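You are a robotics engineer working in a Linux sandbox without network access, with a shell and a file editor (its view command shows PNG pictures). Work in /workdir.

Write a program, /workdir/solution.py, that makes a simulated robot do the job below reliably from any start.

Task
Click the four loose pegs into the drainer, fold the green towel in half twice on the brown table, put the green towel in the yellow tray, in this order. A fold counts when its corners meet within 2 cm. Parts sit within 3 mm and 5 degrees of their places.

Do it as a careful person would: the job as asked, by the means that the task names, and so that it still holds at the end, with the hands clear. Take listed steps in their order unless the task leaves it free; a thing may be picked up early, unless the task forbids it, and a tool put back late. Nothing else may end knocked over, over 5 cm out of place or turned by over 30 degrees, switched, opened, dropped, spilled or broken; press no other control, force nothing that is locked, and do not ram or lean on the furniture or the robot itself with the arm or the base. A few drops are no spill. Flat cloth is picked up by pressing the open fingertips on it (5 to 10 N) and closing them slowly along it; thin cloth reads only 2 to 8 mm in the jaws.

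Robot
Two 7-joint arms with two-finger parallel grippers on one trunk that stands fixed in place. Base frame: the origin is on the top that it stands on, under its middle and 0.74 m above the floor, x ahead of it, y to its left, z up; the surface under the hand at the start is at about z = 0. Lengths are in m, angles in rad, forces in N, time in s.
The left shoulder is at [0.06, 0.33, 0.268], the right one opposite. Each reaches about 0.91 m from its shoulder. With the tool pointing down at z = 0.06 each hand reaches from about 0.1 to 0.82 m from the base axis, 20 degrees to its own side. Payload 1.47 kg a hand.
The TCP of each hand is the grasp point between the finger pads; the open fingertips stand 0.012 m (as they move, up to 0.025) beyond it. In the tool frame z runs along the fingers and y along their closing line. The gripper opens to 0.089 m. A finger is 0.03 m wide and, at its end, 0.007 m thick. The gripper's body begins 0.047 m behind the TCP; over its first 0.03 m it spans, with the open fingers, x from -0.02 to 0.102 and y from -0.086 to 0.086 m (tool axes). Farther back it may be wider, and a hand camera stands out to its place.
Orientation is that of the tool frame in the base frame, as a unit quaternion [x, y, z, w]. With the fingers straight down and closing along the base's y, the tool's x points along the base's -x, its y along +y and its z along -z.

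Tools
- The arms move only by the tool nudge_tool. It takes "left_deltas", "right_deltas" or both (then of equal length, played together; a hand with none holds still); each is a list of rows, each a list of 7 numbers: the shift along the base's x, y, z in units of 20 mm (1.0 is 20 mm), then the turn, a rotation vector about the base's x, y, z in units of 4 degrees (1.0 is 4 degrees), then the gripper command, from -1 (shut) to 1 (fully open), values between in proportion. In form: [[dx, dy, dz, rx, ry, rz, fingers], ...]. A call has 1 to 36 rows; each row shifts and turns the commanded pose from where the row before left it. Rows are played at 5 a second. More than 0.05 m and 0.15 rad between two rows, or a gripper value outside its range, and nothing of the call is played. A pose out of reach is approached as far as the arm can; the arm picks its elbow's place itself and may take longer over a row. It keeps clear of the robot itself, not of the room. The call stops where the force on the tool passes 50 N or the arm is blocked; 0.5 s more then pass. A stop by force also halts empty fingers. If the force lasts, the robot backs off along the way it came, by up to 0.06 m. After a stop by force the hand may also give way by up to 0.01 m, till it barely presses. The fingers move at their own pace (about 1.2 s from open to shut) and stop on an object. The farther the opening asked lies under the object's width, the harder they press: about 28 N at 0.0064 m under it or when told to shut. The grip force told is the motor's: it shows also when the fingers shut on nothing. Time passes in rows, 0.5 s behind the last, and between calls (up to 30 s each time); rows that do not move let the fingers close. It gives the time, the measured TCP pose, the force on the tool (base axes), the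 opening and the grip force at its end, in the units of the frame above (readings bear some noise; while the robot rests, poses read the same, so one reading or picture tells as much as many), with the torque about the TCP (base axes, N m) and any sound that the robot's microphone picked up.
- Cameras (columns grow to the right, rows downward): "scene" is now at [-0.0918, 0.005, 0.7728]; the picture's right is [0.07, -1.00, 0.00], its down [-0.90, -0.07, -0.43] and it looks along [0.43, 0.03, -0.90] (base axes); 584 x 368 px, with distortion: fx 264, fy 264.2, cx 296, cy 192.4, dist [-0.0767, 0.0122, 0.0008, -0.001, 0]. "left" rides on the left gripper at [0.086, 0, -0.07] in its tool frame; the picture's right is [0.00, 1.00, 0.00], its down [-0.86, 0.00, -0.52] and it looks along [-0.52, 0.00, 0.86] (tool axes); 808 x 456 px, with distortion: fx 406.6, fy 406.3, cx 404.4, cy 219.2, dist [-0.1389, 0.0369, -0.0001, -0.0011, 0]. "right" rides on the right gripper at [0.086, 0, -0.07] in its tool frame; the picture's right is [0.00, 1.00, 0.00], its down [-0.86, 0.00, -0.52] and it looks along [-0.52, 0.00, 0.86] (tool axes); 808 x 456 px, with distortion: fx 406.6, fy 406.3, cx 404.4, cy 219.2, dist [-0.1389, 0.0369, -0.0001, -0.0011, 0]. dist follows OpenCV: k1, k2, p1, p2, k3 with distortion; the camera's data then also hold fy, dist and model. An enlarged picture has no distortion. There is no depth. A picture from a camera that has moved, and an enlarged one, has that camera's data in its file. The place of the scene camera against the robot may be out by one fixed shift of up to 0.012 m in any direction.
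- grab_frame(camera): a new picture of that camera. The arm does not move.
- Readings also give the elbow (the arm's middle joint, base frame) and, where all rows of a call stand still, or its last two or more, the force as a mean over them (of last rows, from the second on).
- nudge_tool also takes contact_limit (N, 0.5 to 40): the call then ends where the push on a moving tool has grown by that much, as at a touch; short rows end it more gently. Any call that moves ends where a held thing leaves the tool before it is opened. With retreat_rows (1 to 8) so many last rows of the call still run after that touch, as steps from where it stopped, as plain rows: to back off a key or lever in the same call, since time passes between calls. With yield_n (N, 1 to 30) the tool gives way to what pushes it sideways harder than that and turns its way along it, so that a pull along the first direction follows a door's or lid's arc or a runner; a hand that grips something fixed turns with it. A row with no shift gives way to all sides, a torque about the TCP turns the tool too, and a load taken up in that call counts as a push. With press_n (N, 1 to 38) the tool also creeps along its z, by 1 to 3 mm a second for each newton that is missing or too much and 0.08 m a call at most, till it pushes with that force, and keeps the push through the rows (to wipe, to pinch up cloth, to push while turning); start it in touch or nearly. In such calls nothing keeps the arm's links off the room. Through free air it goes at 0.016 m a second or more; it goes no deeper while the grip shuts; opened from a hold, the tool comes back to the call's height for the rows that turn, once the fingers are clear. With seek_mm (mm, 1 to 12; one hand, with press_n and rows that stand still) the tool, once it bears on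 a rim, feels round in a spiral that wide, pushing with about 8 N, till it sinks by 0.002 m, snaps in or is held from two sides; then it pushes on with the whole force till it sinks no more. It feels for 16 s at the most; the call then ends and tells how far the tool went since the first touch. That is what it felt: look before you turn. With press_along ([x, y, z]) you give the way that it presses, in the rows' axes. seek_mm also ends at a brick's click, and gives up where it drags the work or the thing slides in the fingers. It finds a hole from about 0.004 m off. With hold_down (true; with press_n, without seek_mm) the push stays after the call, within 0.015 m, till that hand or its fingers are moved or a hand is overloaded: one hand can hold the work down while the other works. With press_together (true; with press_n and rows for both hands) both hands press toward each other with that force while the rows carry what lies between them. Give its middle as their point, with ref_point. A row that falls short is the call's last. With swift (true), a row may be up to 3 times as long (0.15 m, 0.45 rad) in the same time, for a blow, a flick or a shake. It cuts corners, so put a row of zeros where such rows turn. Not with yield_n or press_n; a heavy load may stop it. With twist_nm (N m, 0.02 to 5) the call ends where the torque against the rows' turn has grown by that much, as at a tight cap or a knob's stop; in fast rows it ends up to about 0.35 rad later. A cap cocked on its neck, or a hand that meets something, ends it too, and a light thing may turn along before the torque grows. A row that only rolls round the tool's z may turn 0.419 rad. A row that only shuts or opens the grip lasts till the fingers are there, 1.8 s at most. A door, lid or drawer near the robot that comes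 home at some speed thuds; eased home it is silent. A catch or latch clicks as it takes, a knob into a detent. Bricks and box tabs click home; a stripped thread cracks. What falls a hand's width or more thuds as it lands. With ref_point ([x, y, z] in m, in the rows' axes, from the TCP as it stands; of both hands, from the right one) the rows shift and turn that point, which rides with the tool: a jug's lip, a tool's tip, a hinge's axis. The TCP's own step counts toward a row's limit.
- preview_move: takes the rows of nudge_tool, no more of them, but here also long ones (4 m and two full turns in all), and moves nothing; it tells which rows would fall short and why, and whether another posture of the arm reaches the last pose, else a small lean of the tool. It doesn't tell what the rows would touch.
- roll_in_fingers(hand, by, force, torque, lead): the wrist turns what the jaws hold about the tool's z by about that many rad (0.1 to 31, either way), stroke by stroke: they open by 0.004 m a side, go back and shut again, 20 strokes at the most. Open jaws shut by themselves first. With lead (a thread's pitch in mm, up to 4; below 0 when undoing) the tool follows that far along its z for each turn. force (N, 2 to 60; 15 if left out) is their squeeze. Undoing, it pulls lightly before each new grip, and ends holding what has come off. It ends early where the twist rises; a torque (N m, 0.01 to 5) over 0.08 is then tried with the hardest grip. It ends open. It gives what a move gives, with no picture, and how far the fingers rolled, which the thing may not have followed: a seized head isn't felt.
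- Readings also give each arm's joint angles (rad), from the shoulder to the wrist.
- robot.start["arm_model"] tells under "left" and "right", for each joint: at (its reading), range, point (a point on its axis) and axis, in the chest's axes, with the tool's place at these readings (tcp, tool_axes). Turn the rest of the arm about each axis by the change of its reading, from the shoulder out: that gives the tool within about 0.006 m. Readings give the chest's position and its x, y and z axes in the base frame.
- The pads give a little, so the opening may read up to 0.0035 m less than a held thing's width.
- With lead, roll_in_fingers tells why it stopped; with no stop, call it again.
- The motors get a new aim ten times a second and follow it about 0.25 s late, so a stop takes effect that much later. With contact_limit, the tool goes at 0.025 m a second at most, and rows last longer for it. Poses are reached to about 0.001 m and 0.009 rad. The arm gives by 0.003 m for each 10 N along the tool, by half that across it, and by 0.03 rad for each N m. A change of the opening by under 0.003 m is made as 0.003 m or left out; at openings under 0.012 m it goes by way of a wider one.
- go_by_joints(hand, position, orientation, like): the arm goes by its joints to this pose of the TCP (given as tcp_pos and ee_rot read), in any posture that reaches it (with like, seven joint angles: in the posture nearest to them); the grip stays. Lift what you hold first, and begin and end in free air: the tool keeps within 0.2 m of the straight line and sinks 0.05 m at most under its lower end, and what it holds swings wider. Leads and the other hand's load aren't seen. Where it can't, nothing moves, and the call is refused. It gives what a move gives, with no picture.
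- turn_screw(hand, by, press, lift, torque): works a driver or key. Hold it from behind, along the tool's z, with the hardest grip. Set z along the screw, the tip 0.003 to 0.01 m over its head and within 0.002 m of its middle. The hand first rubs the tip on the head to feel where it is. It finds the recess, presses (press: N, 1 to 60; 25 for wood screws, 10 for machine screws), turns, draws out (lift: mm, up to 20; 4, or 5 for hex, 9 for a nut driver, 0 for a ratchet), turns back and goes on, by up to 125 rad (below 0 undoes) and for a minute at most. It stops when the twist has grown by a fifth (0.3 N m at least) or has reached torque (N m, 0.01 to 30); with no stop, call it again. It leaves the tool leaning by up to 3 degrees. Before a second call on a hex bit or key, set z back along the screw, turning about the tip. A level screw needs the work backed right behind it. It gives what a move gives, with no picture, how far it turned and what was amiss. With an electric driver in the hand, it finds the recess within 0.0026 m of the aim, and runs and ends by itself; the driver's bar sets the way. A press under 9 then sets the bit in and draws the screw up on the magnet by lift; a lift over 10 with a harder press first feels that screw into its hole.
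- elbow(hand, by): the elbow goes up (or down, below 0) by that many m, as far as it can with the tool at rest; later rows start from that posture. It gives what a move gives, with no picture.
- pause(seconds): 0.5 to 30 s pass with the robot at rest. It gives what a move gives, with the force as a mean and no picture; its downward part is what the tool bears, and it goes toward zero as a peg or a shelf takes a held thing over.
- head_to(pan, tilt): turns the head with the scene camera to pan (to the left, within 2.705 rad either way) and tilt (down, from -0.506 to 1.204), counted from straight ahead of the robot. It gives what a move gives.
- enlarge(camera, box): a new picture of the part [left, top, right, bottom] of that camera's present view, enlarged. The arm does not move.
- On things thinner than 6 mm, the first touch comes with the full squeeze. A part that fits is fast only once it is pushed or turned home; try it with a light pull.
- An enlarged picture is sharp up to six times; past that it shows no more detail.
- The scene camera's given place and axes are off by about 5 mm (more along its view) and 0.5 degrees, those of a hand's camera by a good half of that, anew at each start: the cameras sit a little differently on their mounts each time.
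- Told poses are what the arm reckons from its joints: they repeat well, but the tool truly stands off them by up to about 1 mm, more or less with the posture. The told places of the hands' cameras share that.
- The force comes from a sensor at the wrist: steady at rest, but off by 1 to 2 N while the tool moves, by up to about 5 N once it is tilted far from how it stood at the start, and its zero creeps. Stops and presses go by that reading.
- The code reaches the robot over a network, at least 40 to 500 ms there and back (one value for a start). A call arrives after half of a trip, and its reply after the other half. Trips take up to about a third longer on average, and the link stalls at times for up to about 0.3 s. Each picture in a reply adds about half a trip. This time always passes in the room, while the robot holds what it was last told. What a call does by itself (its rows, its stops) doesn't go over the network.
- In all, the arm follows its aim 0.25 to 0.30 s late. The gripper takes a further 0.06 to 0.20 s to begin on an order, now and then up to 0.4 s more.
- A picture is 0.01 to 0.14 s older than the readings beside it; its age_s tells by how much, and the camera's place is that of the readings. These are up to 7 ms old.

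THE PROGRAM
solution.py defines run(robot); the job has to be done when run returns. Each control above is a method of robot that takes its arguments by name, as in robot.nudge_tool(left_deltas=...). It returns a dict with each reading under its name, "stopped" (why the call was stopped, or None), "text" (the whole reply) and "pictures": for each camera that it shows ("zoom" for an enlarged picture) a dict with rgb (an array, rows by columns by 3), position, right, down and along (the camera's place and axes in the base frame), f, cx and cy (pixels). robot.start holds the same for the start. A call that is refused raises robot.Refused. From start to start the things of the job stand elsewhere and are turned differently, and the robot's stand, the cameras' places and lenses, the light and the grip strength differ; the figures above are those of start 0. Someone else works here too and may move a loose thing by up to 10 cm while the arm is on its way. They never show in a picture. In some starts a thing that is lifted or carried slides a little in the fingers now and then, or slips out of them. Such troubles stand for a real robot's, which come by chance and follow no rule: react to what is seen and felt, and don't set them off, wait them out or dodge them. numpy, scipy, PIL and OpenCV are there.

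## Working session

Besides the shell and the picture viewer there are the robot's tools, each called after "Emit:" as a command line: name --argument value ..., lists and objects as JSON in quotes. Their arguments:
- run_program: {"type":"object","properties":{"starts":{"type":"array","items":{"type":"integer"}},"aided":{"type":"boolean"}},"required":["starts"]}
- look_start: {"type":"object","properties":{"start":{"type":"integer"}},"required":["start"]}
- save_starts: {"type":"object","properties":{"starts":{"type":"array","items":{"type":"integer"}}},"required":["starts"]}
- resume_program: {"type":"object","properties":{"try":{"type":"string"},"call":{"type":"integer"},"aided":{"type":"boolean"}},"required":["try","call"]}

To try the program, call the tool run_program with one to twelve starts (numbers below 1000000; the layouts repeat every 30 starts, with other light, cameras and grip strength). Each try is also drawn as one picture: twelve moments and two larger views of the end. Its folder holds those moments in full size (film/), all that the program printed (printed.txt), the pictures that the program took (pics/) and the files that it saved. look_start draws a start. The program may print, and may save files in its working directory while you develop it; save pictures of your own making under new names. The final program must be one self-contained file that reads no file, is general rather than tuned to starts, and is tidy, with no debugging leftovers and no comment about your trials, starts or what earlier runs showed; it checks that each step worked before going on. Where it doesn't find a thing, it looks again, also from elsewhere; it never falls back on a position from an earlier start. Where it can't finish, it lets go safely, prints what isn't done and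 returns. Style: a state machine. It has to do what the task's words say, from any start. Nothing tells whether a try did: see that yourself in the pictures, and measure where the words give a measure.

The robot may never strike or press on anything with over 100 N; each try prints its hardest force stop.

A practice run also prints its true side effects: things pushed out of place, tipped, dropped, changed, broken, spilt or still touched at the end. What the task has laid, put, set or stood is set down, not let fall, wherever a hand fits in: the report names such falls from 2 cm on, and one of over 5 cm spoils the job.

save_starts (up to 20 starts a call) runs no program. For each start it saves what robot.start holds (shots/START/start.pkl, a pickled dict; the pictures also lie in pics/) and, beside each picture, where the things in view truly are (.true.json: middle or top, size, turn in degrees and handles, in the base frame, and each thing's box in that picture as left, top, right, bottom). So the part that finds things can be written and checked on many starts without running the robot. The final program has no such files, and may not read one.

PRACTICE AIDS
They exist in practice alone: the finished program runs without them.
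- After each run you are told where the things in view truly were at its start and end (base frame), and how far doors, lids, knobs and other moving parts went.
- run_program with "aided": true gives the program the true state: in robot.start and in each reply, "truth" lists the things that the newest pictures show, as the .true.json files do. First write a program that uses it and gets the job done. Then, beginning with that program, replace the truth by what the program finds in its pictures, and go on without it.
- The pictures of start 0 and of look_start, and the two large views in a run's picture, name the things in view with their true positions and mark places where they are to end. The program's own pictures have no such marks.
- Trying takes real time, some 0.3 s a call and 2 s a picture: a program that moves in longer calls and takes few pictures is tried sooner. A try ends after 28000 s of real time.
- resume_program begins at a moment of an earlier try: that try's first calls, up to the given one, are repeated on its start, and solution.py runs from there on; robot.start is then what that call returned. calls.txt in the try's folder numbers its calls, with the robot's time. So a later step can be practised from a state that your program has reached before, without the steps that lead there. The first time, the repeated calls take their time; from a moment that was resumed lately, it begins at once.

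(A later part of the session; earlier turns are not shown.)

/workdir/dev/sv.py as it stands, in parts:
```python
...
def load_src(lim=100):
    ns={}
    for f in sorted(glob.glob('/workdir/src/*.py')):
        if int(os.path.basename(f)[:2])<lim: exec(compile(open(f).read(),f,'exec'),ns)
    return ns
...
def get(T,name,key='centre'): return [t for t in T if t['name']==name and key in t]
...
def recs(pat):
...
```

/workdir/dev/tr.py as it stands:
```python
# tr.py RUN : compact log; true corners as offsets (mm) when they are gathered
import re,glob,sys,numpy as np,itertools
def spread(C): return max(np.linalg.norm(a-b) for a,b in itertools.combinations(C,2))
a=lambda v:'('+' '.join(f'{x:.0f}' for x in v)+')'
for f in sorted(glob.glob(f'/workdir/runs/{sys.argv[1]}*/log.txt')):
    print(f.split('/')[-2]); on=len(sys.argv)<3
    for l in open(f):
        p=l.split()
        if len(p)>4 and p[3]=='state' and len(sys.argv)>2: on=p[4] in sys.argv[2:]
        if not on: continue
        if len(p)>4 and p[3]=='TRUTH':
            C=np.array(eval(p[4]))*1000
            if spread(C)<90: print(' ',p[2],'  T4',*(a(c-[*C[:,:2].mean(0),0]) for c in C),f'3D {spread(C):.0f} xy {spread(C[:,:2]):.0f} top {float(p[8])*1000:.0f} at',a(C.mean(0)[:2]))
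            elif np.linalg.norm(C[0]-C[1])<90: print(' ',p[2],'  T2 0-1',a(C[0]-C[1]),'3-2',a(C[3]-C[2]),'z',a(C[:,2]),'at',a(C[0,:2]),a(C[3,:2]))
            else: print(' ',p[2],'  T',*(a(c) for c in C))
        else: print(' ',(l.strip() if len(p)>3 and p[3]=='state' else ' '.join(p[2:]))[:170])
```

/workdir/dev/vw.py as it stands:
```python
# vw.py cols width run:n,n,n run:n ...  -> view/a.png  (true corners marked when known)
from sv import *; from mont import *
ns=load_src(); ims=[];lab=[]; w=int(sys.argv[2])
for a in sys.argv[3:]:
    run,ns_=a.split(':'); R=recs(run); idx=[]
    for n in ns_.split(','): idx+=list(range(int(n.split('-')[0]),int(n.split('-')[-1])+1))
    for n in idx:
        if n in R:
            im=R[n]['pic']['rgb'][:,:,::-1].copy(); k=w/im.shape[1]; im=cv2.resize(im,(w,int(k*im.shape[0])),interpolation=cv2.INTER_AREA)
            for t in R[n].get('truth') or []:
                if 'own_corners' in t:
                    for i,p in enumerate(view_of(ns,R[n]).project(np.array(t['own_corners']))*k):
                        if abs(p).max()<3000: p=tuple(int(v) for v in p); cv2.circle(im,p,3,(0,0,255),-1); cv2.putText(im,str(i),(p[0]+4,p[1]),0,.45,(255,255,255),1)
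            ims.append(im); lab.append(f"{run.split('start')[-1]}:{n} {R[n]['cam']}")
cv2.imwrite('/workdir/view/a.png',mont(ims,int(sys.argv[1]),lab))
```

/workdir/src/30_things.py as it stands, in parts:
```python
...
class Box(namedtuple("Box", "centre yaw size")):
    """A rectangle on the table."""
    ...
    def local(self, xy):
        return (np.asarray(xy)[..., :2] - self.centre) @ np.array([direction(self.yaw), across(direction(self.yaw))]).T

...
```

```bash
cd /workdir && cat src/55_pegs.py; sed -n 80,202p src/30_things.py
```

```text
# ---------------------------------------------------------------- the job: the pegs
PEG_COUNT = 4
PEG_GRIP = 0.092            # TCP above the collar's underside: the top is held, the hand clears other pegs
CARRY_Z, PEG_OPENING = 0.26, 0.03
PEG_LEANS, PEG_TURNS = np.radians([-15, -7, 0]), np.radians([0, 25, -25, 50, -50, 75, -75, 100, -100])


class PegWorker(Worker):
    """The states that take the pegs from the block and click them into the drainer."""

    def __init__(self, robot):
        super().__init__(robot)
        self.free_sockets = None
        self.hand, self.lean, self.turn = "left", PEG_LEANS[0], 0.0
        self.peg_from = None        # where the held peg stood
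        self.socket = None          # where it is to go
        self.seated = 0.0           # the TCP's height when it is home
        self.standing = False       # whether it has been let go in its socket, but isn't known to be fast

    def over(self, xy, z, outward=0.0):
        """The peg hand above a place; with no turn its camera is on the far side from the arm's base."""
        az = radial(self.hand, xy) + self.turn
        return Pose(at(xy + outward * direction(az), z), az, self.lean * direction(az))

    def choose_attitude(self, way, leans=None, turns=PEG_TURNS):
        """Sets the first lean and turn with which the hand can go the way."""
        for self.turn, self.lean in itertools.product(turns, [self.lean] if leans is None else leans):
            poses = way()
            if self.arms.reachable({self.hand: swing(self.hand, self.arms.pose(self.hand), poses[0]) + poses[1:]}):
                return poses
        raise Setback("the hand cannot get there")

    def view_from_above(self, xy, z, outward, leans=None, **options):
        self.arms.swing_to(self.hand, *self.choose_attitude(lambda: [self.over(xy, z, outward)], leans), **options)

    def survey(self):
        views = self.survey_things()
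        block, pegs, quality = max((find_block(view, self.table, self.drainer) for view in views),
                                   key=lambda found: found[2])
        if quality < 0.25 or not pegs:
            raise Setback("no peg was found")
        self.block = block
        self.hand = min(HANDS, key=lambda hand: max(distance(BASE[hand], box.centre) for box in (block, self.drainer)))
        return self.fetch_peg if self.free_sockets is not None else self.count_sockets

    def count_sockets(self):
        views = []
        for outward in (0.10, 0.05):
            self.view_from_above(self.drainer.centre, CARRY_Z, outward, PEG_LEANS, opening=MAX_OPENING)
            views.append(self.calibrated_look(self.hand))
        self.follow_drainer(views)
        freeness = [socket_freeness(views, middle) for middle in self.drainer.place(SOCKETS)]
        note("freeness", np.round(freeness, 2))
        free = sorted(np.argsort(freeness)[-PEG_COUNT:])
        if min(freeness[k] for k in free) < 0.4:
            raise Setback("the drainer's free sockets were not all seen")
        self.free_sockets = free
        return self.fetch_peg

    def follow_drainer(self, views):
        """Finds the drainer afresh in close pictures; it may have been moved."""
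        drainer, score = fit_drainer(views, self.drainer)
        note("drainer", score, drainer.centre - self.drainer.centre)
        if score < 0.2:
            drainer = find_drainer(views, self.table) or find_drainer([self.arms.look("scene")], self.table)
        if drainer is None:
            raise Setback("the drainer was not found")
        self.note_drainer(drainer)

    def fetch_peg(self):
        arms, hand = self.arms, self.hand
        self.view_from_above(self.block.centre, 0.21, 0.04, PEG_LEANS, opening=MAX_OPENING)
        block, pegs, quality = find_block(arms.look(hand), self.table, self.drainer)
        note("block", quality, len(pegs))
        if quality < 0.25 or not pegs:
            raise Setback("the block is no longer where it was")
        self.block, peg = block, pegs[0]
        nearest = min(distance(socket, BASE[hand]) for socket in self.drainer.place(SOCKETS[self.free_sockets]))
        arms.asked[hand] = PEG_OPENING
        self.choose_attitude(lambda: [self.over(peg, z) for z in (0.165, BLOCK_TOP + PEG_GRIP - 0.012, CARRY_Z)],
                             PEG_LEANS[:1] if nearest < 0.19 else PEG_LEANS)
        arms.go(hand, self.over(peg, 0.165), step=0.02)
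        peg, score = fit_peg([arms.look(hand)], peg, BLOCK_TOP)
        note("peg", peg, score, np.degrees(self.lean))
        if score < 0.25:
            raise Setback("the peg is no longer where it was")
        if arms.go(hand, self.over(peg, 0.15), self.over(peg, BLOCK_TOP + PEG_GRIP), contact_limit=6):
            raise Setback("the fingers met something above the peg")
        arms.grip({hand: 0.0})
        self.peg_from = peg
        if not self.holds_peg():
            raise Setback("the fingers missed the peg")
        arms.go(hand, self.over(peg, 0.14), step=0.012)
        arms.go(hand, self.over(peg, CARRY_Z), step=0.03)
        return self.aim_peg

    def holds_peg(self):
        return self.arms.asked[self.hand] == 0 and 0.008 < self.arms.opening(self.hand) < 0.016

    def aim_peg(self):
        """Takes the peg over the next free socket, and sees where that is and how far the peg hangs down."""
        arms, hand = self.arms, self.hand
        self.view_from_above(self.drainer.centre, CARRY_Z, 0.07, step=0.035)
        self.follow_drainer([arms.look(hand)])
        socket = self.drainer.place(SOCKETS[self.free_sockets[0]])
        others = np.delete(self.drainer.place(SOCKETS), self.free_sockets, 0) - socket
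        sights = direction(radial(hand, socket) + PEG_TURNS)
        hidden = np.any((sights @ others.T > 0) & (sights @ others.T < 0.085) & (np.abs(across(sights) @ others.T) < 0.02), 1)
        way = self.choose_attitude(lambda: [self.over(socket, z) for z in (CARRY_Z, 0.165, 0.112)],
                                   turns=PEG_TURNS[~hidden])
        arms.go(hand, *way[:2], step=0.03)
        if not self.holds_peg():
            raise Setback("the peg slipped out")
        view = arms.look(hand)
        self.socket, score = fit_socket(view, socket)
        tcp = arms.place(hand)
        (hang,), _ = climb(lambda hangs: peg_match(view, tcp - hangs * UP), (PEG_GRIP + 0.01,), (0.001,), 3, 15)
        self.seated = SOCKET_RIM + hang
        note("socket", self.socket, score, "held", hang, np.degrees(self.turn))
        if score < 0.25:
            raise Setback("the socket is no longer where it was")
        return self.seat_peg

    def seat_peg(self):
        """Feels the peg into the socket and pushes until it clicks."""
        arms, hand = self.arms, self.hand
        arms.heard = ""
        arms.go(hand, self.over(self.socket, 0.16), self.over(self.socket, self.seated), contact_limit=4)
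        arms.press(hand, 8, 5)
        note("first", arms.place(hand) - at(self.socket, self.seated), arms.heard)
        if arms.place(hand)[2] > self.seated + PEG_STUB - 0.002:
            arms.press(hand, 10, 4, seek_mm=6)
            self.socket = arms.place(hand)[:2]
            note("seek", arms.place(hand) - at(self.socket, self.seated), arms.heard, arms.reading["text"][-300:])
            if arms.place(hand)[2] > self.seated + PEG_STUB - 0.002:
                raise Setback("the peg did not enter its socket")
        shifted = np.zeros(2)
        for force in (17, 23):
            if "snap" not in arms.heard:
                drift = self.socket - arms.place(hand)[:2]
                arms.press(hand, force, 7, drift)
                shifted += drift
                note("press", force, arms.place(hand) - at(self.socket, self.seated), arms.heard)
        arms.press(hand, 1.5, 5, -shifted)
        self.standing = True
        arms.grip({hand: PEG_OPENING})
        arms.go(hand, arms.shifted(hand, 0.09 * UP), step=0.03)
        return self.next_peg if "snap" in arms.heard and not P.get('deaf') else self.press_peg

    def press_peg(self):
        """No click was heard: pushes on the peg's top with shut fingers, and feels whether it is down."""
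        arms, hand, top = self.arms, self.hand, SOCKET_RIM + PEG_LENGTH + TIPS
        arms.go(hand, *self.choose_attitude(lambda: [self.over(self.socket, 0.21)]), step=0.03, opening=PEG_OPENING)
        place, score = fit_peg([arms.look(hand)], self.socket, SOCKET_RIM)
        note("standing", place, score)
        if score < 0.2:
            self.standing = False
            raise Setback("the peg does not stand in its socket")
        arms.grip({hand: 0.0})
        way = self.choose_attitude(lambda: [self.over(place, top + TIPS * (np.cos(self.lean) - 1) + rise, -TIPS * self.lean)
                                            for rise in (0.03, 0.012, -0.004)])
        arms.go(hand, *way[:2], step=0.02)
        arms.go(hand, way[2], contact_limit=4)
        arms.press(hand, 26, 8)
        arms.press(hand, 3, 5)
        proud = arms.place(hand)[2] - top
        note("proud", proud, arms.heard)
        arms.go(hand, arms.shifted(hand, 0.06 * UP), step=0.03)
        if abs(proud) > 0.003 and "snap" not in arms.heard:
            raise Setback("the peg did not click")
        return self.next_peg

    def next_peg(self):
        self.standing = False
        self.free_sockets.pop(0)
        return self.fetch_peg if self.free_sockets else self.pegs_done

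    def clear_peg_hand(self):
        """After a setback: lifts the hand clear, with its peg unless that already stands in a socket."""
        arms, hand = self.arms, self.hand
        place = arms.place(hand)
        self.standing |= bool(self.holds_peg() and self.drainer.outside(place) < 0
                              and place[2] < self.seated + PEG_STUB - 0.004)
        if self.standing or not self.holds_peg():
            arms.grip({hand: PEG_OPENING})
        if place[2] < CARRY_Z - 0.02:
            arms.go(hand, arms.shifted(hand, (CARRY_Z - 0.02 - place[2]) * UP), step=0.02, slack=0.03)
        return self.press_peg if self.standing else self.aim_peg if self.holds_peg() else self.survey

    def put_peg_back(self):
        arms, hand = self.arms, self.hand
        way = self.choose_attitude(lambda: [self.over(self.peg_from, z) for z in (CARRY_Z, 0.15, BLOCK_TOP + PEG_GRIP)])
        arms.swing_to(hand, *way[:2], step=0.03)
        arms.go(hand, way[2], contact_limit=4)
        arms.grip({hand: PEG_OPENING})
        arms.go(hand, way[0], step=0.03)

def woodness(view):
    red, green, blue = view.colours
    return ((red > 1.15 * green) & (green > 1.05 * blue) & (red > 60)).astype(np.float32)


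def find_table(views):
    """The table's outline: edges with wood on their inner side."""
    outline, within = box_outline(TABLE_SIZE, 0.0, 40), box_outline(TABLE_SIZE - 0.03, 0.0, 40)
    centre = np.zeros(3)
    for axis, low, high in ((1, -0.45, 0.45), (0, 0.0, 0.38), (1, -0.45, 0.45)):
        trials = np.tile(centre, (int((high - low) / 0.0015), 1))
        trials[:, axis] = np.linspace(low, high, len(trials))
        centre = trials[np.argmax(sum((view.edge_match(*placed(trials, *outline))
                                       * view.sample(woodness(view), placed(trials, *within)[0])).mean(-1)
                                      for view in views))]
    return Box(centre[:2], 0.0, TABLE_SIZE)


def find_tray(views, table):
    grid = Grid(*ROOM, 0.005)
    yellow = evidence(views, yellowness, grid, 0.012) * (table.outside(grid.xy) < 0.02)

    def pattern(xy):
        outside = Box(np.zeros(2), 0.0, TRAY_SIZE).outside(xy)
        return (outside < 0) - 1.0 * ((outside > 0.005) & (outside < 0.03))

    pose, filled = best_match(yellow, grid, pattern, np.radians(np.arange(0, 180, 4)))
    rim = outline_score(views, box_outline(TRAY_SIZE, TRAY_RIM, 12))
    pose, outlined = climb(rim, pose, (0.003, 0.003, 0.025), 3, 5)
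    return Box(pose[:2], pose[2], TRAY_SIZE) if filled > 0.4 or (filled > 0.12 and outlined > 0.35) else None


def socket_outline(middle=(0.0, 0.0)):
    points, tangents = joined([ring_outline(SOCKET_RADIUS, SOCKET_RIM), ring_outline(0.0052, SOCKET_RIM - 0.0015, 8),
                               ring_outline(SOCKET_RADIUS, PLATE_TOP, 8)])
    return points + at(middle, 0.0), tangents


def find_drainer(views, table):
    grid = Grid(*ROOM, 0.0025)
    blue = evidence(views, blueness, grid, 0.022) * (table.outside(grid.xy) < 0)

    def pattern(xy):
        nearest = np.linalg.norm(xy[..., None, :] - SOCKETS, axis=-1).min(-1)
        return (nearest < 0.008) - 0.3 * ((nearest > 0.022) & (nearest < 0.03))

    pose, score = best_match(blue, grid, pattern, np.radians(np.arange(0, 180, 5)))
    if score < 0.3:
        return None
    return max((fit_drainer(views, Box(pose[:2] + step * direction(pose[2]), pose[2], PLATE_SIZE))
                for step in np.unique(SOCKETS[:, 0])), key=lambda found: found[1])[0]


def fit_drainer(views, near):
    """The drainer where it lies within a few mm of near, and how well it shows."""
    outline = joined([box_outline(PLATE_SIZE, PLATE_TOP, 16)] + [socket_outline(middle) for middle in SOCKETS])
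    pose, score = climb(outline_score(views, outline), (*near.centre, near.yaw), (0.0015, 0.0015, 0.02), 3, 3)
    return Box(pose[:2], pose[2], PLATE_SIZE), score


def fit_socket(view, near):
    """The middle of an empty socket that lies within a few mm of near, and how well it shows."""
    score = outline_score([view], socket_outline())
    return climb(lambda xy: score(at(xy, 0.0)), near, (0.0006, 0.0006), 3, 8)


def peg_match(view, feet, axes=UP):
    """How well the view shows pegs with their collars' undersides at feet and their shafts along axes."""
    feet, axes = (part[..., None, :] for part in np.broadcast_arrays(feet, axes))
    side = unit(np.cross(axes, view.position - feet))
    front = np.cross(side, axes)

    def arc(height, radius, half, count):
        angles = np.radians(np.linspace(-half, half, count))[:, None]
        return (feet + height * axes + radius * (np.cos(angles) * front + np.sin(angles) * side),
                np.cos(angles) * side - np.sin(angles) * front)

    heights = np.linspace(0.018, 0.088, 7)[:, None]
    shaft = [(feet + heights * axes + sign * (0.0066 - 0.009 * heights) * side, axes + 0 * heights) for sign in (-1, 1)]
    parts = shaft + [arc(PEG_LENGTH - 0.001, -0.0056, 105, 8), arc(0.004, COLLAR_RADIUS, 100, 6),
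                     arc(0.0, COLLAR_RADIUS, 60, 4)]
    return view.edge_match(*joined(parts)).mean(-1)


def fit_peg(views, near, z, reach=0.004):
    """The place of an upright peg with its collar at height z, within reach of near, and how well it shows."""
    return climb(lambda xy: np.mean([peg_match(view, at(xy, z)) for view in views], 0), near,
                 (0.0008, 0.0008), 3, int(reach / 0.0008))


def find_block(view, table, drainer):
    """The peg block, the pegs in it (the clearest first) and how well it shows; bright peg tops lead to it."""
    grid = Grid(*ROOM, 0.0015)
    top = view.sample(np.log(view.colours[2] + 20), grid.level(BLOCK_TOP + PEG_LENGTH), np.nan)
    spots = np.nan_to_num(cv2.GaussianBlur(top, (0, 0), 2) - cv2.GaussianBlur(top, (0, 0), 4.5))
    spots *= (table.outside(grid.xy) < 0) & (drainer.outside(grid.xy) > 0.01)
    leads = sorted((fit_peg([view], xy, BLOCK_TOP, 0.003) for xy in grid.place(peaks(spots, 5, 60))),
                   key=lambda lead: -lead[1])[:8]
    if not leads:
        return None, [], 0.0
    rim = outline_score([view], box_outline(BLOCK_SIZE, BLOCK_TOP, 10))
    hole, hole_run = ring_outline(0.0058, 0.0)

    def slots(poses):
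        places = placed(poses, at(SLOTS, BLOCK_TOP), at(SLOTS, 0.0))[0]
        return peg_match(view, places), view.edge_match(places[..., None, :] + hole, hole_run).mean(-1)

    def score(poses):
        return 0.4 * rim(poses) + 0.6 * np.maximum(*slots(poses)).mean(-1)

    yaws = np.radians(np.arange(0, 360, 2.0))
    trials = np.concatenate([at(xy - np.linalg.norm(SLOTS[0]) * direction(yaws + np.pi / 4), yaws) for xy, _ in leads])
    pose, quality = climb(score, trials[score(trials).argmax()], (0.001, 0.001, 0.02), 3)
    block = Box(pose[:2], pose[2], BLOCK_SIZE)
    filled, empty = (part[0] for part in slots(pose[None]))
    return block, [block.place(SLOTS[k]) for k in np.argsort(-filled) if filled[k] > max(empty[k], 0.15)], quality


def socket_freeness(views, middle):
    """From 0 to 1: how much of a socket's blue rim, which a peg's collar would cover, the best view shows."""
    rim = ring_outline(0.0055, SOCKET_RIM)[0] + at(middle, 0.0)
    return max(view.sample(blueness(view), rim).mean() for view in views)
```

```bash
cd /workdir && sed -n 1,24p runs/065_start270/log.txt | cut -c1-160; sed -n 48,62p runs/065_start270/calls.txt | cut -c1-330; cd dev; python vw.py 3 560 065_start270:12-17
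```

```text
c0 t0 v0 state begin 0
c3 t9 v0 state survey 10
c10 t12 v5 state count_sockets 23
c16 t18 v7 drainer 0.415 [-0.0004,0.0004]
c16 t18 v7 freeness [0.,0.,1.,1.,1.,0.86]
c16 t18 v7 state fetch_peg 33
c19 t20 v8 block 0.5677 4
c22 t22 v9 peg [0.4609,-0.214] 0.5335 -15
c26 t29 v9 state aim_peg 50
c29 t31 v10 drainer 0.3852 [0.0004,0.]
c32 t33 v11 socket [0.2248,-0.2839] 0.4508 held 0.09125 0
c32 t33 v11 state seat_peg 61
c34 t37 v11 first [0.0004,0.0003,0.007] 
c35 t39 v11 heard snap
c35 t39 v11 press 17 [0.0018,0.0007,0.0006] snap
c38 t43 v11 state next_peg 79
c38 t43 v11 state fetch_peg 79
c41 t45 v12 block 0.6214 3
c44 t47 v13 peg [0.4334,-0.2546] 0.5512 -15
c48 t55 v13 state aim_peg 101
c51 t56 v14 drainer 0.3612 [0.0008,0.]
c54 t59 v15 socket [0.2248,-0.2259] 0.4652 held 0.09225 0
c54 t59 v15 state seat_peg 113
c56 t62 v15 first [0.0013,0.0008,0.0139] 
48 54.8 s nudge_tool
49 54.8 s preview_move
50 56.5 s nudge_tool
51 56.5 s grab_frame
52 56.7 s preview_move
53 58.6 s nudge_tool
54 58.7 s grab_frame
55 60.8 s nudge_tool
56 62.4 s nudge_tool
57 79.2 s nudge_tool
58 81.2 s nudge_tool
59 83.1 s nudge_tool
60 84.7 s nudge_tool
61 85.9 s nudge_tool
62 87.1 s nudge_tool
```

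View /workdir/view/a.png

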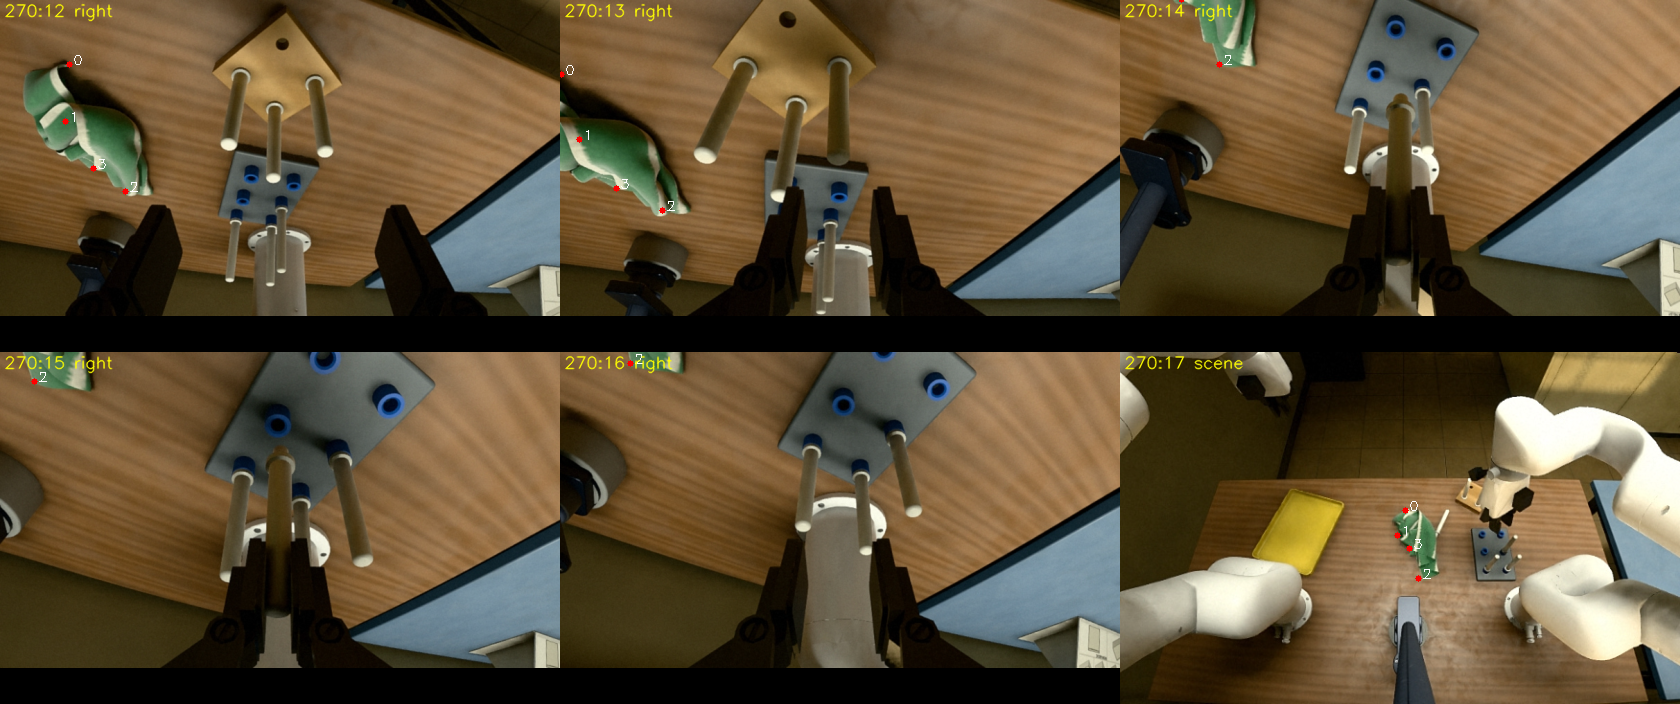

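```bash
cd /workdir/dev && cat > st5.py <<'EOF'
# peg statistics: fit error before the grip, true offset in the hand, first touch
import sys,re,glob,numpy as np
from sv import *
ns=load_src(); globals().update(ns)
rows=[]
def pegs(r): return np.array([t['middle'] for t in r.get('truth') or [] if t.get('name')=='drainer peg' or 'drainer peg' in str(t.get('name',''))])
for run in sys.argv[1:]:
  for d in sorted(glob.glob(f'../runs/{run}_start*')):
    L=open(d+'/log.txt').read(); R=recs(d.split('/')[-1])
    for m in re.finditer(r'v(\d+) peg (\[.*?\]) (\S+) (\S+)\n(?:.*\n){1,4}?.*v(\d+) socket (\[.*?\]) \S+ held (\S+) (\S+)\n.*\n(?:.*heard.*\n)?.* first (\[.*?\])',L):
        r=R[int(m[1])]; h=r['cam']; p=np.array(eval(m[2])); P=pegs(r); t=P[np.linalg.norm(P[:,:2]-p,axis=1).argmin()]
        f=Box(p,r['pose'][h][1],None); r2=R[int(m[5])]; tcp=r2['tcp'][h]; P=pegs(r2); t2=P[np.linalg.norm(P-tcp,axis=1).argmin()]
        f2=Box(tcp[:2],r2['pose'][h][1],None)
        rows.append((int(d[-3:]),int(m[1]),*f.local(t)*1e3,float(m[3]),*f2.local(t2)*1e3,(tcp-t2)[2]*1e3,float(m[7])*1e3,eval(m[9])[2]*1e3))
A=np.array(rows); np.set_printoptions(precision=2,suppress=True,linewidth=150)
print(len(A),'start view | peg true-found radial, lateral, score | in hand radial, lateral, below | hang, first'); print(A.mean(0)); print(A.std(0))
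print(A[np.argsort(-np.abs(A[:,5]-A[:,5].mean()))[:8]]); print(A[A[:,-1]>8.5])
EOF
python - <<'EOF'
import sys; sys.path.insert(0,'.')
from sv import *
R=recs('065_start270'); print([t for t in R[15]['truth'] if 'peg' in str(t)][:2])
EOF
python st5.py 063 064 065
```

```text
[{'name': 'drainer peg', 'centre': [0.224, -0.228, 0.113], 'size': [0.018, 0.018, 0.109], 'yaw': 77.0, 'tilt': 1, 'foot_top_z': [0.058, 0.168]}, {'name': 'drainer peg', 'centre': [0.391, -0.226, 0.061], 'size': [0.018, 0.018, 0.109], 'yaw': 55.0, 'tilt': 0, 'foot_top_z': [0.006, 0.115]}]Traceback (most recent call last):
  File "/workdir/dev/st5.py", line 11, in <module>
    r=R[int(m[1])]; h=r['cam']; p=np.array(eval(m[2])); P=pegs(r); t=P[np.linalg.norm(P[:,:2]-p,axis=1).argmin()]
                                                          ~~~~^^^
  File "/workdir/dev/st5.py", line 6, in pegs
    def pegs(r): return np.array([t['middle'] for t in r.get('truth') or [] if t.get('name')=='drainer peg' or 'drainer peg' in str(t.get('name',''))])
                                  ~^^^^^^^^^^
KeyError: 'middle'
```

```bash
cd /workdir/dev && sed -i "s/t\['middle'\]/t['centre']/" st5.py && python st5.py 063 064 065
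```

```text
142 start view | peg true-found radial, lateral, score | in hand radial, lateral, below | hang, first
[251.18  15.42   0.2   -0.08   0.53   0.1    0.07  51.43  92.07   6.6 ]
[24.42  5.61  0.63  0.63  0.05  0.95  0.53  2.06  1.6   1.33]
[[210.    52.    -0.12  -0.38   0.51  -6.18  -0.57  28.8  106.5   -3.9 ]
 [275.    13.     1.4   -1.69   0.43   2.71   0.05  51.4   90.25   8.  ]
 [281.    21.    -0.61   0.49   0.47  -2.     0.33  50.1   90.5    6.6 ]
 [239.    21.     0.72   0.89   0.57   2.18   0.21  51.4   89.5    9.6 ]
 [270.    13.    -0.27   0.67   0.55  -1.74  -0.33  51.8   92.25  13.9 ]
 [228.     9.     0.88   0.2    0.48   1.7    0.69  50.4   92.25   6.  ]
 [262.    21.    -0.99   0.34   0.51  -1.5   -0.04  51.3   92.25   6.5 ]
 [275.    21.     1.31  -1.76   0.5    1.61   0.3   50.9   89.     8.7 ]]
[[231.    17.     0.31   0.18   0.57   0.12  -0.72  51.2   88.    10.4 ]
 [239.    21.     0.72   0.89   0.57   2.18   0.21  51.4   89.5    9.6 ]
 [246.    13.    -0.35   0.92   0.55  -0.61   0.6   51.4   90.25   9.1 ]
 [270.    13.    -0.27   0.67   0.55  -1.74  -0.33  51.8   92.25  13.9 ]
 [275.    17.     0.63  -1.92   0.49   0.     0.    50.2   88.75   8.6 ]
 [275.    21.     1.31  -1.76   0.5    1.61   0.3   50.9   89.     8.7 ]]
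```

```bash
cd /workdir && python dev/tr.py 065 fold_once draw_back fold_twice carry check_towel 2>&1 | cut -c1-190 | head -150
```

```text
065_start270
065_start271
  c234 t380 v45 state fold_once 961
  v46 elbow left 0.09866 [-0.0769,0.391,0.525] [-0.074,0.3719,0.5299] [0.0003,-0.0002,-0.0001]
  c239 t392 v46 state draw_back 1020
  v47 end left [0.3624,0.3822]
  v47 overhang 0.018
  v47   T2 0-1 (6 -2 -1) 3-2 (5 0 -1) z (22 23 4 3) at (319 381) (309 18)
  v48 end left [0.3704,0.3732]
  v48 overhang 0.009
  v48   T2 0-1 (6 -1 -2) 3-2 (6 0 -1) z (30 32 4 3) at (322 372) (309 13)
  c251 t408 v48 state fold_twice 1077
  v49   T2 0-1 (6 0 -2) 3-2 (6 0 -1) z (30 32 4 3) at (322 373) (309 13)
  v49 box ([0.3743,0.1579] 1.532 [0.3126,0.141]) width 0.1381
  v50 end left [0.372,0.3726]
  v50 overhang 0.0085
  v51 end held 0.0024
  v52   T2 0-1 (6 -1 -2) 3-2 (6 0 -1) z (29 31 4 3) at (321 367) (309 13)
  v53 end right [0.3713,0.1988]
  v53 excess 0.01024
  v53   T2 0-1 (5 1 3) 3-2 (5 0 -1) z (99 96 4 3) at (331 547) (324 200)
  v54 end right [0.3725,0.2134]
  v54 excess -0.004427
  v54   T2 0-1 (4 0 4) 3-2 (5 0 -1) z (100 96 4 3) at (332 554) (324 215)
  v54 elbow left -0.08827 [0.229,0.34,0.5131] [0.1741,0.384,0.538] [-0.0001,0.0001,0.0001]
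  v56   T4 (2 5 26) (-5 6 22) (-1 -6 3) (4 -6 2) 3D 26 xy 15 top 42 at (320 221)
  v57   T4 (-1 3 8) (-3 -1 7) (-0 -2 3) (5 -1 1) 3D 10 xy 8 top 32 at (319 216)
  c281 t455 v57 state carry 1230
  v58   T4 (-1 3 8) (-3 -1 7) (-0 -2 3) (5 -1 1) 3D 10 xy 8 top 32 at (319 216)
  v58 box ([0.3875,0.2607] 1.515 [0.1093,0.1431]) width 0.1426
  v59 end left [0.3974,0.3867]
  v59 overhang 0.023
  v60 end held 0.0057
  v61   T4 (-1 3 7) (-3 -1 6) (-0 -2 3) (5 -1 1) 3D 9 xy 8 top 44 at (319 216)
  v62   T4 (-2 4 11) (-2 -1 10) (1 -2 8) (4 -0 6) 3D 9 xy 7 top 33 at (302 396)
  c298 t492 v62 state check_towel 1365
  v62 elbow left -0.1003 [0.244,0.355,0.501] [0.1562,0.4221,0.5341] [0.,0.0004,-0.0003]
  v63 packet ([0.3675,0.489] 1.602 [0.1932,0.1427]) 0.02679 -0.02531
  v63   T4 (-2 4 11) (-2 -1 10) (1 -2 8) (4 -0 6) 3D 9 xy 7 top 16 at (302 396)
065_start272
  c286 t578 v53 state fold_once 1479
  c290 t590 v54 state draw_back 1537
  v55 end left [0.3684,0.2805]
  v55 overhang 0.0095
  v55   T2 0-1 (-7 -7 4) 3-2 (-7 -5 -1) z (13 9 34 33) at (304 -79) (313 273)
  c299 t607 v55 state fold_twice 1597
  v56   T2 0-1 (-7 -7 4) 3-2 (-7 -5 -2) z (13 9 35 33) at (304 -79) (313 273)
  v56 box ([0.3733,0.0684] 1.53 [0.311,0.1413]) width 0.1395
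  v57 end left [0.3699,0.2807]
  v57 overhang 0.0095
  v58 end held 0.0025
  v59   T2 0-1 (-7 -7 4) 3-2 (-6 -1 -3) z (13 9 32 29) at (304 -79) (313 273)
  v60 end right [0.3822,0.1151]
  v60 excess 0.0004261
  v60   T2 0-1 (-8 -7 4) 3-2 (-6 -3 -4) z (14 10 101 97) at (323 116) (322 450)
  v62   T4 (-4 -3 7) (0 2 4) (4 3 27) (-0 -1 18) 3D 23 xy 11 top 45 at (328 118)
  v63   T4 (-4 1 6) (2 6 3) (4 -4 6) (-2 -2 6) 3D 11 xy 10 top 45 at (326 114)
  c325 t669 v63 state carry 1814
  v64   T4 (-4 1 6) (2 6 3) (4 -4 6) (-2 -2 6) 3D 11 xy 10 top 45 at (326 114)
  v64 box ([0.392,0.1632] 1.571 [0.1155,0.144]) width 0.1438
  v65 end left [0.3915,0.2732]
  v65 overhang 0.002
  v65 SETBACK the towel's end does not lie on the tray's rim
065_start274
  c234 t335 v44 state fold_once 764
  v45 elbow right -0.1301 [-0.1009,-0.3791,0.5129] [-0.053,-0.2769,0.5379] [0.0003,0.0004,-0.0002]
  c239 t347 v45 state draw_back 811
  v46 end right [0.3634,-0.4411]
  v46 overhang 0.015
  v46   T2 0-1 (5 -23 -13) 3-2 (5 -9 -4) z (30 43 5 1) at (326 -449) (312 -86)
  v47 end right [0.3694,-0.4421]
  v47 overhang 0.016
  v47   T2 0-1 (3 -27 -6) 3-2 (5 -8 -4) z (35 41 5 1) at (328 -443) (312 -82)
  v48 end right [0.3724,-0.4271]
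  v48 overhang 0.001
  v48 SETBACK the towel's end does not lie on the tray's rim
065_start275
  c353 t617 v64 state fold_once 1746
  c357 t628 v65 state draw_back 1803
  v66 end right [0.3699,-0.2453]
  v66 overhang 0.0165
  v66   T2 0-1 (-6 -4 0) 3-2 (-3 -2 3) z (1 1 22 25) at (303 115) (318 -247)
  v67 end right [0.3729,-0.2398]
  v67 overhang 0.011
  v67   T2 0-1 (-6 -4 0) 3-2 (-3 -2 3) z (1 1 28 31) at (304 120) (323 -243)
  c369 t643 v67 state fold_twice 1863
  v68   T2 0-1 (-6 -4 0) 3-2 (-3 -2 3) z (1 1 28 31) at (304 120) (323 -243)
  v68 box ([0.3839,-0.0256] 1.634 [0.3182,0.1558]) width 0.1412
  v69 end right [0.3751,-0.2383]
  v69 overhang 0.0095
  v70 end held 0.0024
  v71   T2 0-1 (-6 -4 0) 3-2 (-3 -1 5) z (1 1 28 33) at (304 120) (324 -243)
  v72 end left [0.3552,-0.0662]
  v72 excess 0.008431
  v72   T2 0-1 (-5 -4 0) 3-2 (-10 6 12) z (1 1 95 107) at (306 -72) (335 -412)
  v73 end left [0.3553,-0.0672]
  v73 excess 0.007428
  v73   T2 0-1 (-5 -4 1) 3-2 (-9 6 12) z (2 1 98 110) at (306 -73) (336 -416)
  v74 end left [0.3559,-0.0799]
  v74 excess -0.005263
  v74   T2 0-1 (-6 -4 1) 3-2 (-11 6 12) z (2 1 99 111) at (307 -85) (336 -422)
  v76   T4 (-2 8 5) (3 12 1) (2 -20 34) (-4 0 30) 3D 45 xy 31 top 38 at (310 -92)
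  v77   T4 (0 -4 3) (5 0 1) (-1 1 11) (-5 3 5) 3D 12 xy 10 top 38 at (308 -81)
  c401 t691 v77 state carry 2028
  v78   T4 (0 -4 3) (5 0 1) (-1 1 11) (-5 3 5) 3D 12 xy 10 top 38 at (308 -81)
  v78 box ([0.3841,-0.1154] 1.602 [0.1305,0.1655]) width 0.1501
  v79 end right [0.3823,-0.2515]
  v79 overhang 0.0225
  v80 end held 0.0044
  v81   T4 (0 -4 3) (5 0 1) (-1 1 11) (-5 3 5) 3D 12 xy 10 top 46 at (308 -81)
  v82   T4 (1 -1 6) (5 1 5) (-2 -1 14) (-5 1 9) 3D 12 xy 10 top 35 at (303 -267)
  c418 t717 v82 state check_towel 2123
  v83 packet ([0.3629,-0.354] 1.563 [0.2005,0.165]) 0.02985 -0.01182
  v83   T4 (1 -1 6) (5 1 5) (-2 -1 14) (-5 1 9) 3D 12 xy 10 top 19 at (303 -267)
  v83 SETBACK the towel in the tray is not neatly folded
065_start276
065_start278
  c271 t464 v51 state fold_once 1337
  c275 t475 v52 state draw_back 1393
  v53 end left [0.3401,0.1434]
  v53 overhang 0.018
  v53   T2 0-1 (-8 19 -12) 3-2 (5 3 -2) z (13 25 3 1) at (299 144) (288 -217)
  v54 end left [0.3451,0.1374]
  v54 overhang 0.012
  v54   T2 0-1 (-9 22 -1) 3-2 (5 3 -2) z (22 23 3 1) at (303 141) (288 -222)
  c287 t490 v54 state fold_twice 1462
  v55   T2 0-1 (-9 22 -1) 3-2 (5 3 -2) z (22 23 3 1) at (303 141) (288 -222)
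  v55 box ([0.3558,-0.0785] 1.538 [0.3097,0.1422]) width 0.1409
  v56 end left [0.3461,0.1374]
  v56 overhang 0.012
  v57 end held 0
  v58   T2 0-1 (-11 3 20) 3-2 (5 3 -2) z (32 12 3 1) at (303 121) (288 -222)
  v58 SETBACK the towel slipped out
  c435 t743 v81 state fold_once 2289
  c439 t754 v82 state draw_back 2343
  v83 end left [0.3455,0.1405]
  v83 overhang 0.0165
  v83   T2 0-1 (-11 12 12) 3-2 (-6 5 0) z (22 10 1 1) at (294 142) (284 -221)
  v84 end left [0.348,0.1345]
  v84 overhang 0.011
  v84   T2 0-1 (-9 1 11) 3-2 (-6 6 0) z (27 16 1 1) at (296 137) (284 -224)
  c451 t769 v84 state fold_twice 2409
  v85   T2 0-1 (-9 1 11) 3-2 (-6 6 0) z (27 16 1 1) at (296 137) (284 -224)
  v85 box ([0.3552,-0.0821] 1.538 [0.314,0.1402]) width 0.137
  v86 end left [0.3499,0.1349]
  v86 overhang 0.011
  v87 end held 0.0028
  v88   T2 0-1 (-13 -6 9) 3-2 (-6 6 0) z (33 24 1 1) at (295 131) (284 -224)
  v89 end right [0.3482,-0.0393]
  v89 excess 0.008166
```

```bash
cd /workdir && python dev/tr.py 065 fold_once draw_back fold_twice carry check_towel 2>&1 | cut -c1-190 | sed -n '150,230p' | grep -v -E "state|elbow"; cd dev; python vw.py 4 420 065_start274:46-48 065_start281:40-42 065_start284:40-43 065_start278:53,83 2>&1 | tail -3
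```

```text
  v89 excess 0.008166
  v89   T2 0-1 (-18 -11 12) 3-2 (-6 6 0) z (110 98 1 1) at (301 296) (296 -37)
  v90 end right [0.3488,-0.0254]
  v90 excess -0.00572
  v90   T2 0-1 (-21 -11 12) 3-2 (-6 5 0) z (113 101 1 1) at (301 300) (297 -23)
  v92   T4 (-5 -4 23) (6 19 34) (2 -10 1) (-3 -5 2) 3D 44 xy 29 top 37 at (301 -18)
  v93   T4 (-5 -6 6) (6 12 27) (2 -6 1) (-3 -1 3) 3D 32 xy 21 top 33 at (300 -22)
  v94   T4 (-5 -6 6) (6 12 27) (2 -6 1) (-3 -1 3) 3D 32 xy 21 top 33 at (300 -22)
  v94 box ([0.3636,0.0207] 1.571 [0.1035,0.147]) width 0.1453
  v95 end left [0.3651,0.1482]
  v95 overhang 0.0245
  v96 end held 0.0059
  v97   T4 (-5 -6 6) (6 12 27) (2 -6 1) (-3 -0 3) 3D 31 xy 20 top 50 at (300 -22)
  v98   T4 (-5 -6 10) (4 13 30) (3 -4 5) (-1 -2 6) 3D 30 xy 21 top 39 at (283 160)
  v99 packet ([0.347,0.2495] 1.571 [0.19,0.145]) 0.02651 -0.02676
  v99   T4 (-5 -6 10) (4 13 30) (3 -5 5) (-1 -2 6) 3D 31 xy 21 top 30 at (283 160)
065_start280
065_start281
  v41 end left [0.3665,0.2254]
  v41 overhang 0.0175
  v41   T2 0-1 (9 -9 -10) 3-2 (3 -8 -9) z (1 11 37 28) at (313 -143) (318 217)
  v42 end left [0.3705,0.2084]
  v42 overhang 0.0005
  v42 SETBACK the towel's end does not lie on the tray's rim
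065_start284
  v45 end left [0.342,0.4796]
  v45 overhang 0.02
  v45   T2 0-1 (6 -3 -4) 3-2 (4 1 -14) z (1 5 34 20) at (291 114) (298 483)
  v46 end left [0.35,0.4586]
  v46 overhang -0.001
  v46 SETBACK the towel's end does not lie on the tray's rim
065_start286
065_start297
  v61 end left [0.3507,0.5446]
  v61 overhang 0.014
  v61   T2 0-1 (6 -1 -4) 3-2 (6 -2 -1) z (18 22 3 2) at (303 544) (291 183)
  v62 end left [0.3512,0.5436]
  v62 overhang 0.013
  v62   T2 0-1 (6 0 -3) 3-2 (6 -1 -1) z (18 21 3 2) at (304 544) (290 182)
  v63   T2 0-1 (6 0 -3) 3-2 (6 -1 -1) z (18 21 3 2) at (304 544) (290 182)
  v63 box ([0.36,0.3267] 1.531 [0.3112,0.1454]) width 0.1411
  v64 end left [0.3529,0.5432]
  v64 overhang 0.0125
  v65 end held 0.0027
  v66   T2 0-1 (5 2 -1) 3-2 (6 -1 -1) z (30 31 3 2) at (305 544) (290 182)
  v67 end right [0.3469,0.369]
  v67 excess 0.006773
  v67   T2 0-1 (8 5 -2) 3-2 (4 -1 -1) z (103 105 3 2) at (314 713) (300 369)
  v68 end right [0.3478,0.3794]
  v68 excess -0.003619
  v68   T2 0-1 (8 5 -3) 3-2 (4 0 -1) z (105 108 3 2) at (315 718) (300 380)
  v70   T4 (2 10 32) (-4 4 26) (-2 -7 5) (2 -7 3) 3D 34 xy 17 top 35 at (298 387)
  v71   T4 (2 1 10) (-2 -2 10) (-2 0 3) (2 0 1) 3D 10 xy 5 top 35 at (298 380)
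  v72   T4 (2 1 10) (-2 -2 10) (-2 0 3) (2 0 1) 3D 10 xy 5 top 35 at (298 380)
  v72 box ([0.366,0.426] 1.551 [0.1098,0.1441]) width 0.144
  v73 end left [0.3686,0.5538]
  v73 overhang 0.0235
  v74 end held 0.0046
  v75   T4 (2 1 10) (-2 -2 9) (-2 0 3) (2 0 1) 3D 10 xy 5 top 45 at (298 380)
  v76   T4 (0 2 14) (-2 -1 14) (-0 -1 7) (2 -1 5) 3D 10 xy 5 top 35 at (280 568)
  v77 packet ([0.3493,0.658] 1.562 [0.1944,0.1424]) 0.02706 -0.02866
  v77   T4 (0 2 14) (-2 -2 14) (-0 -0 7) (2 -0 5) 3D 10 xy 5 top 17 at (280 568)
```

```bash
cd /workdir/dev; python vw.py 4 440 065_start274:45-48 065_start281:40-42 065_start284:44-46 065_start278:53,83 065_start271:46-48 065_start272:65 2>&1 | tail -3
```

```text
(no output)
```

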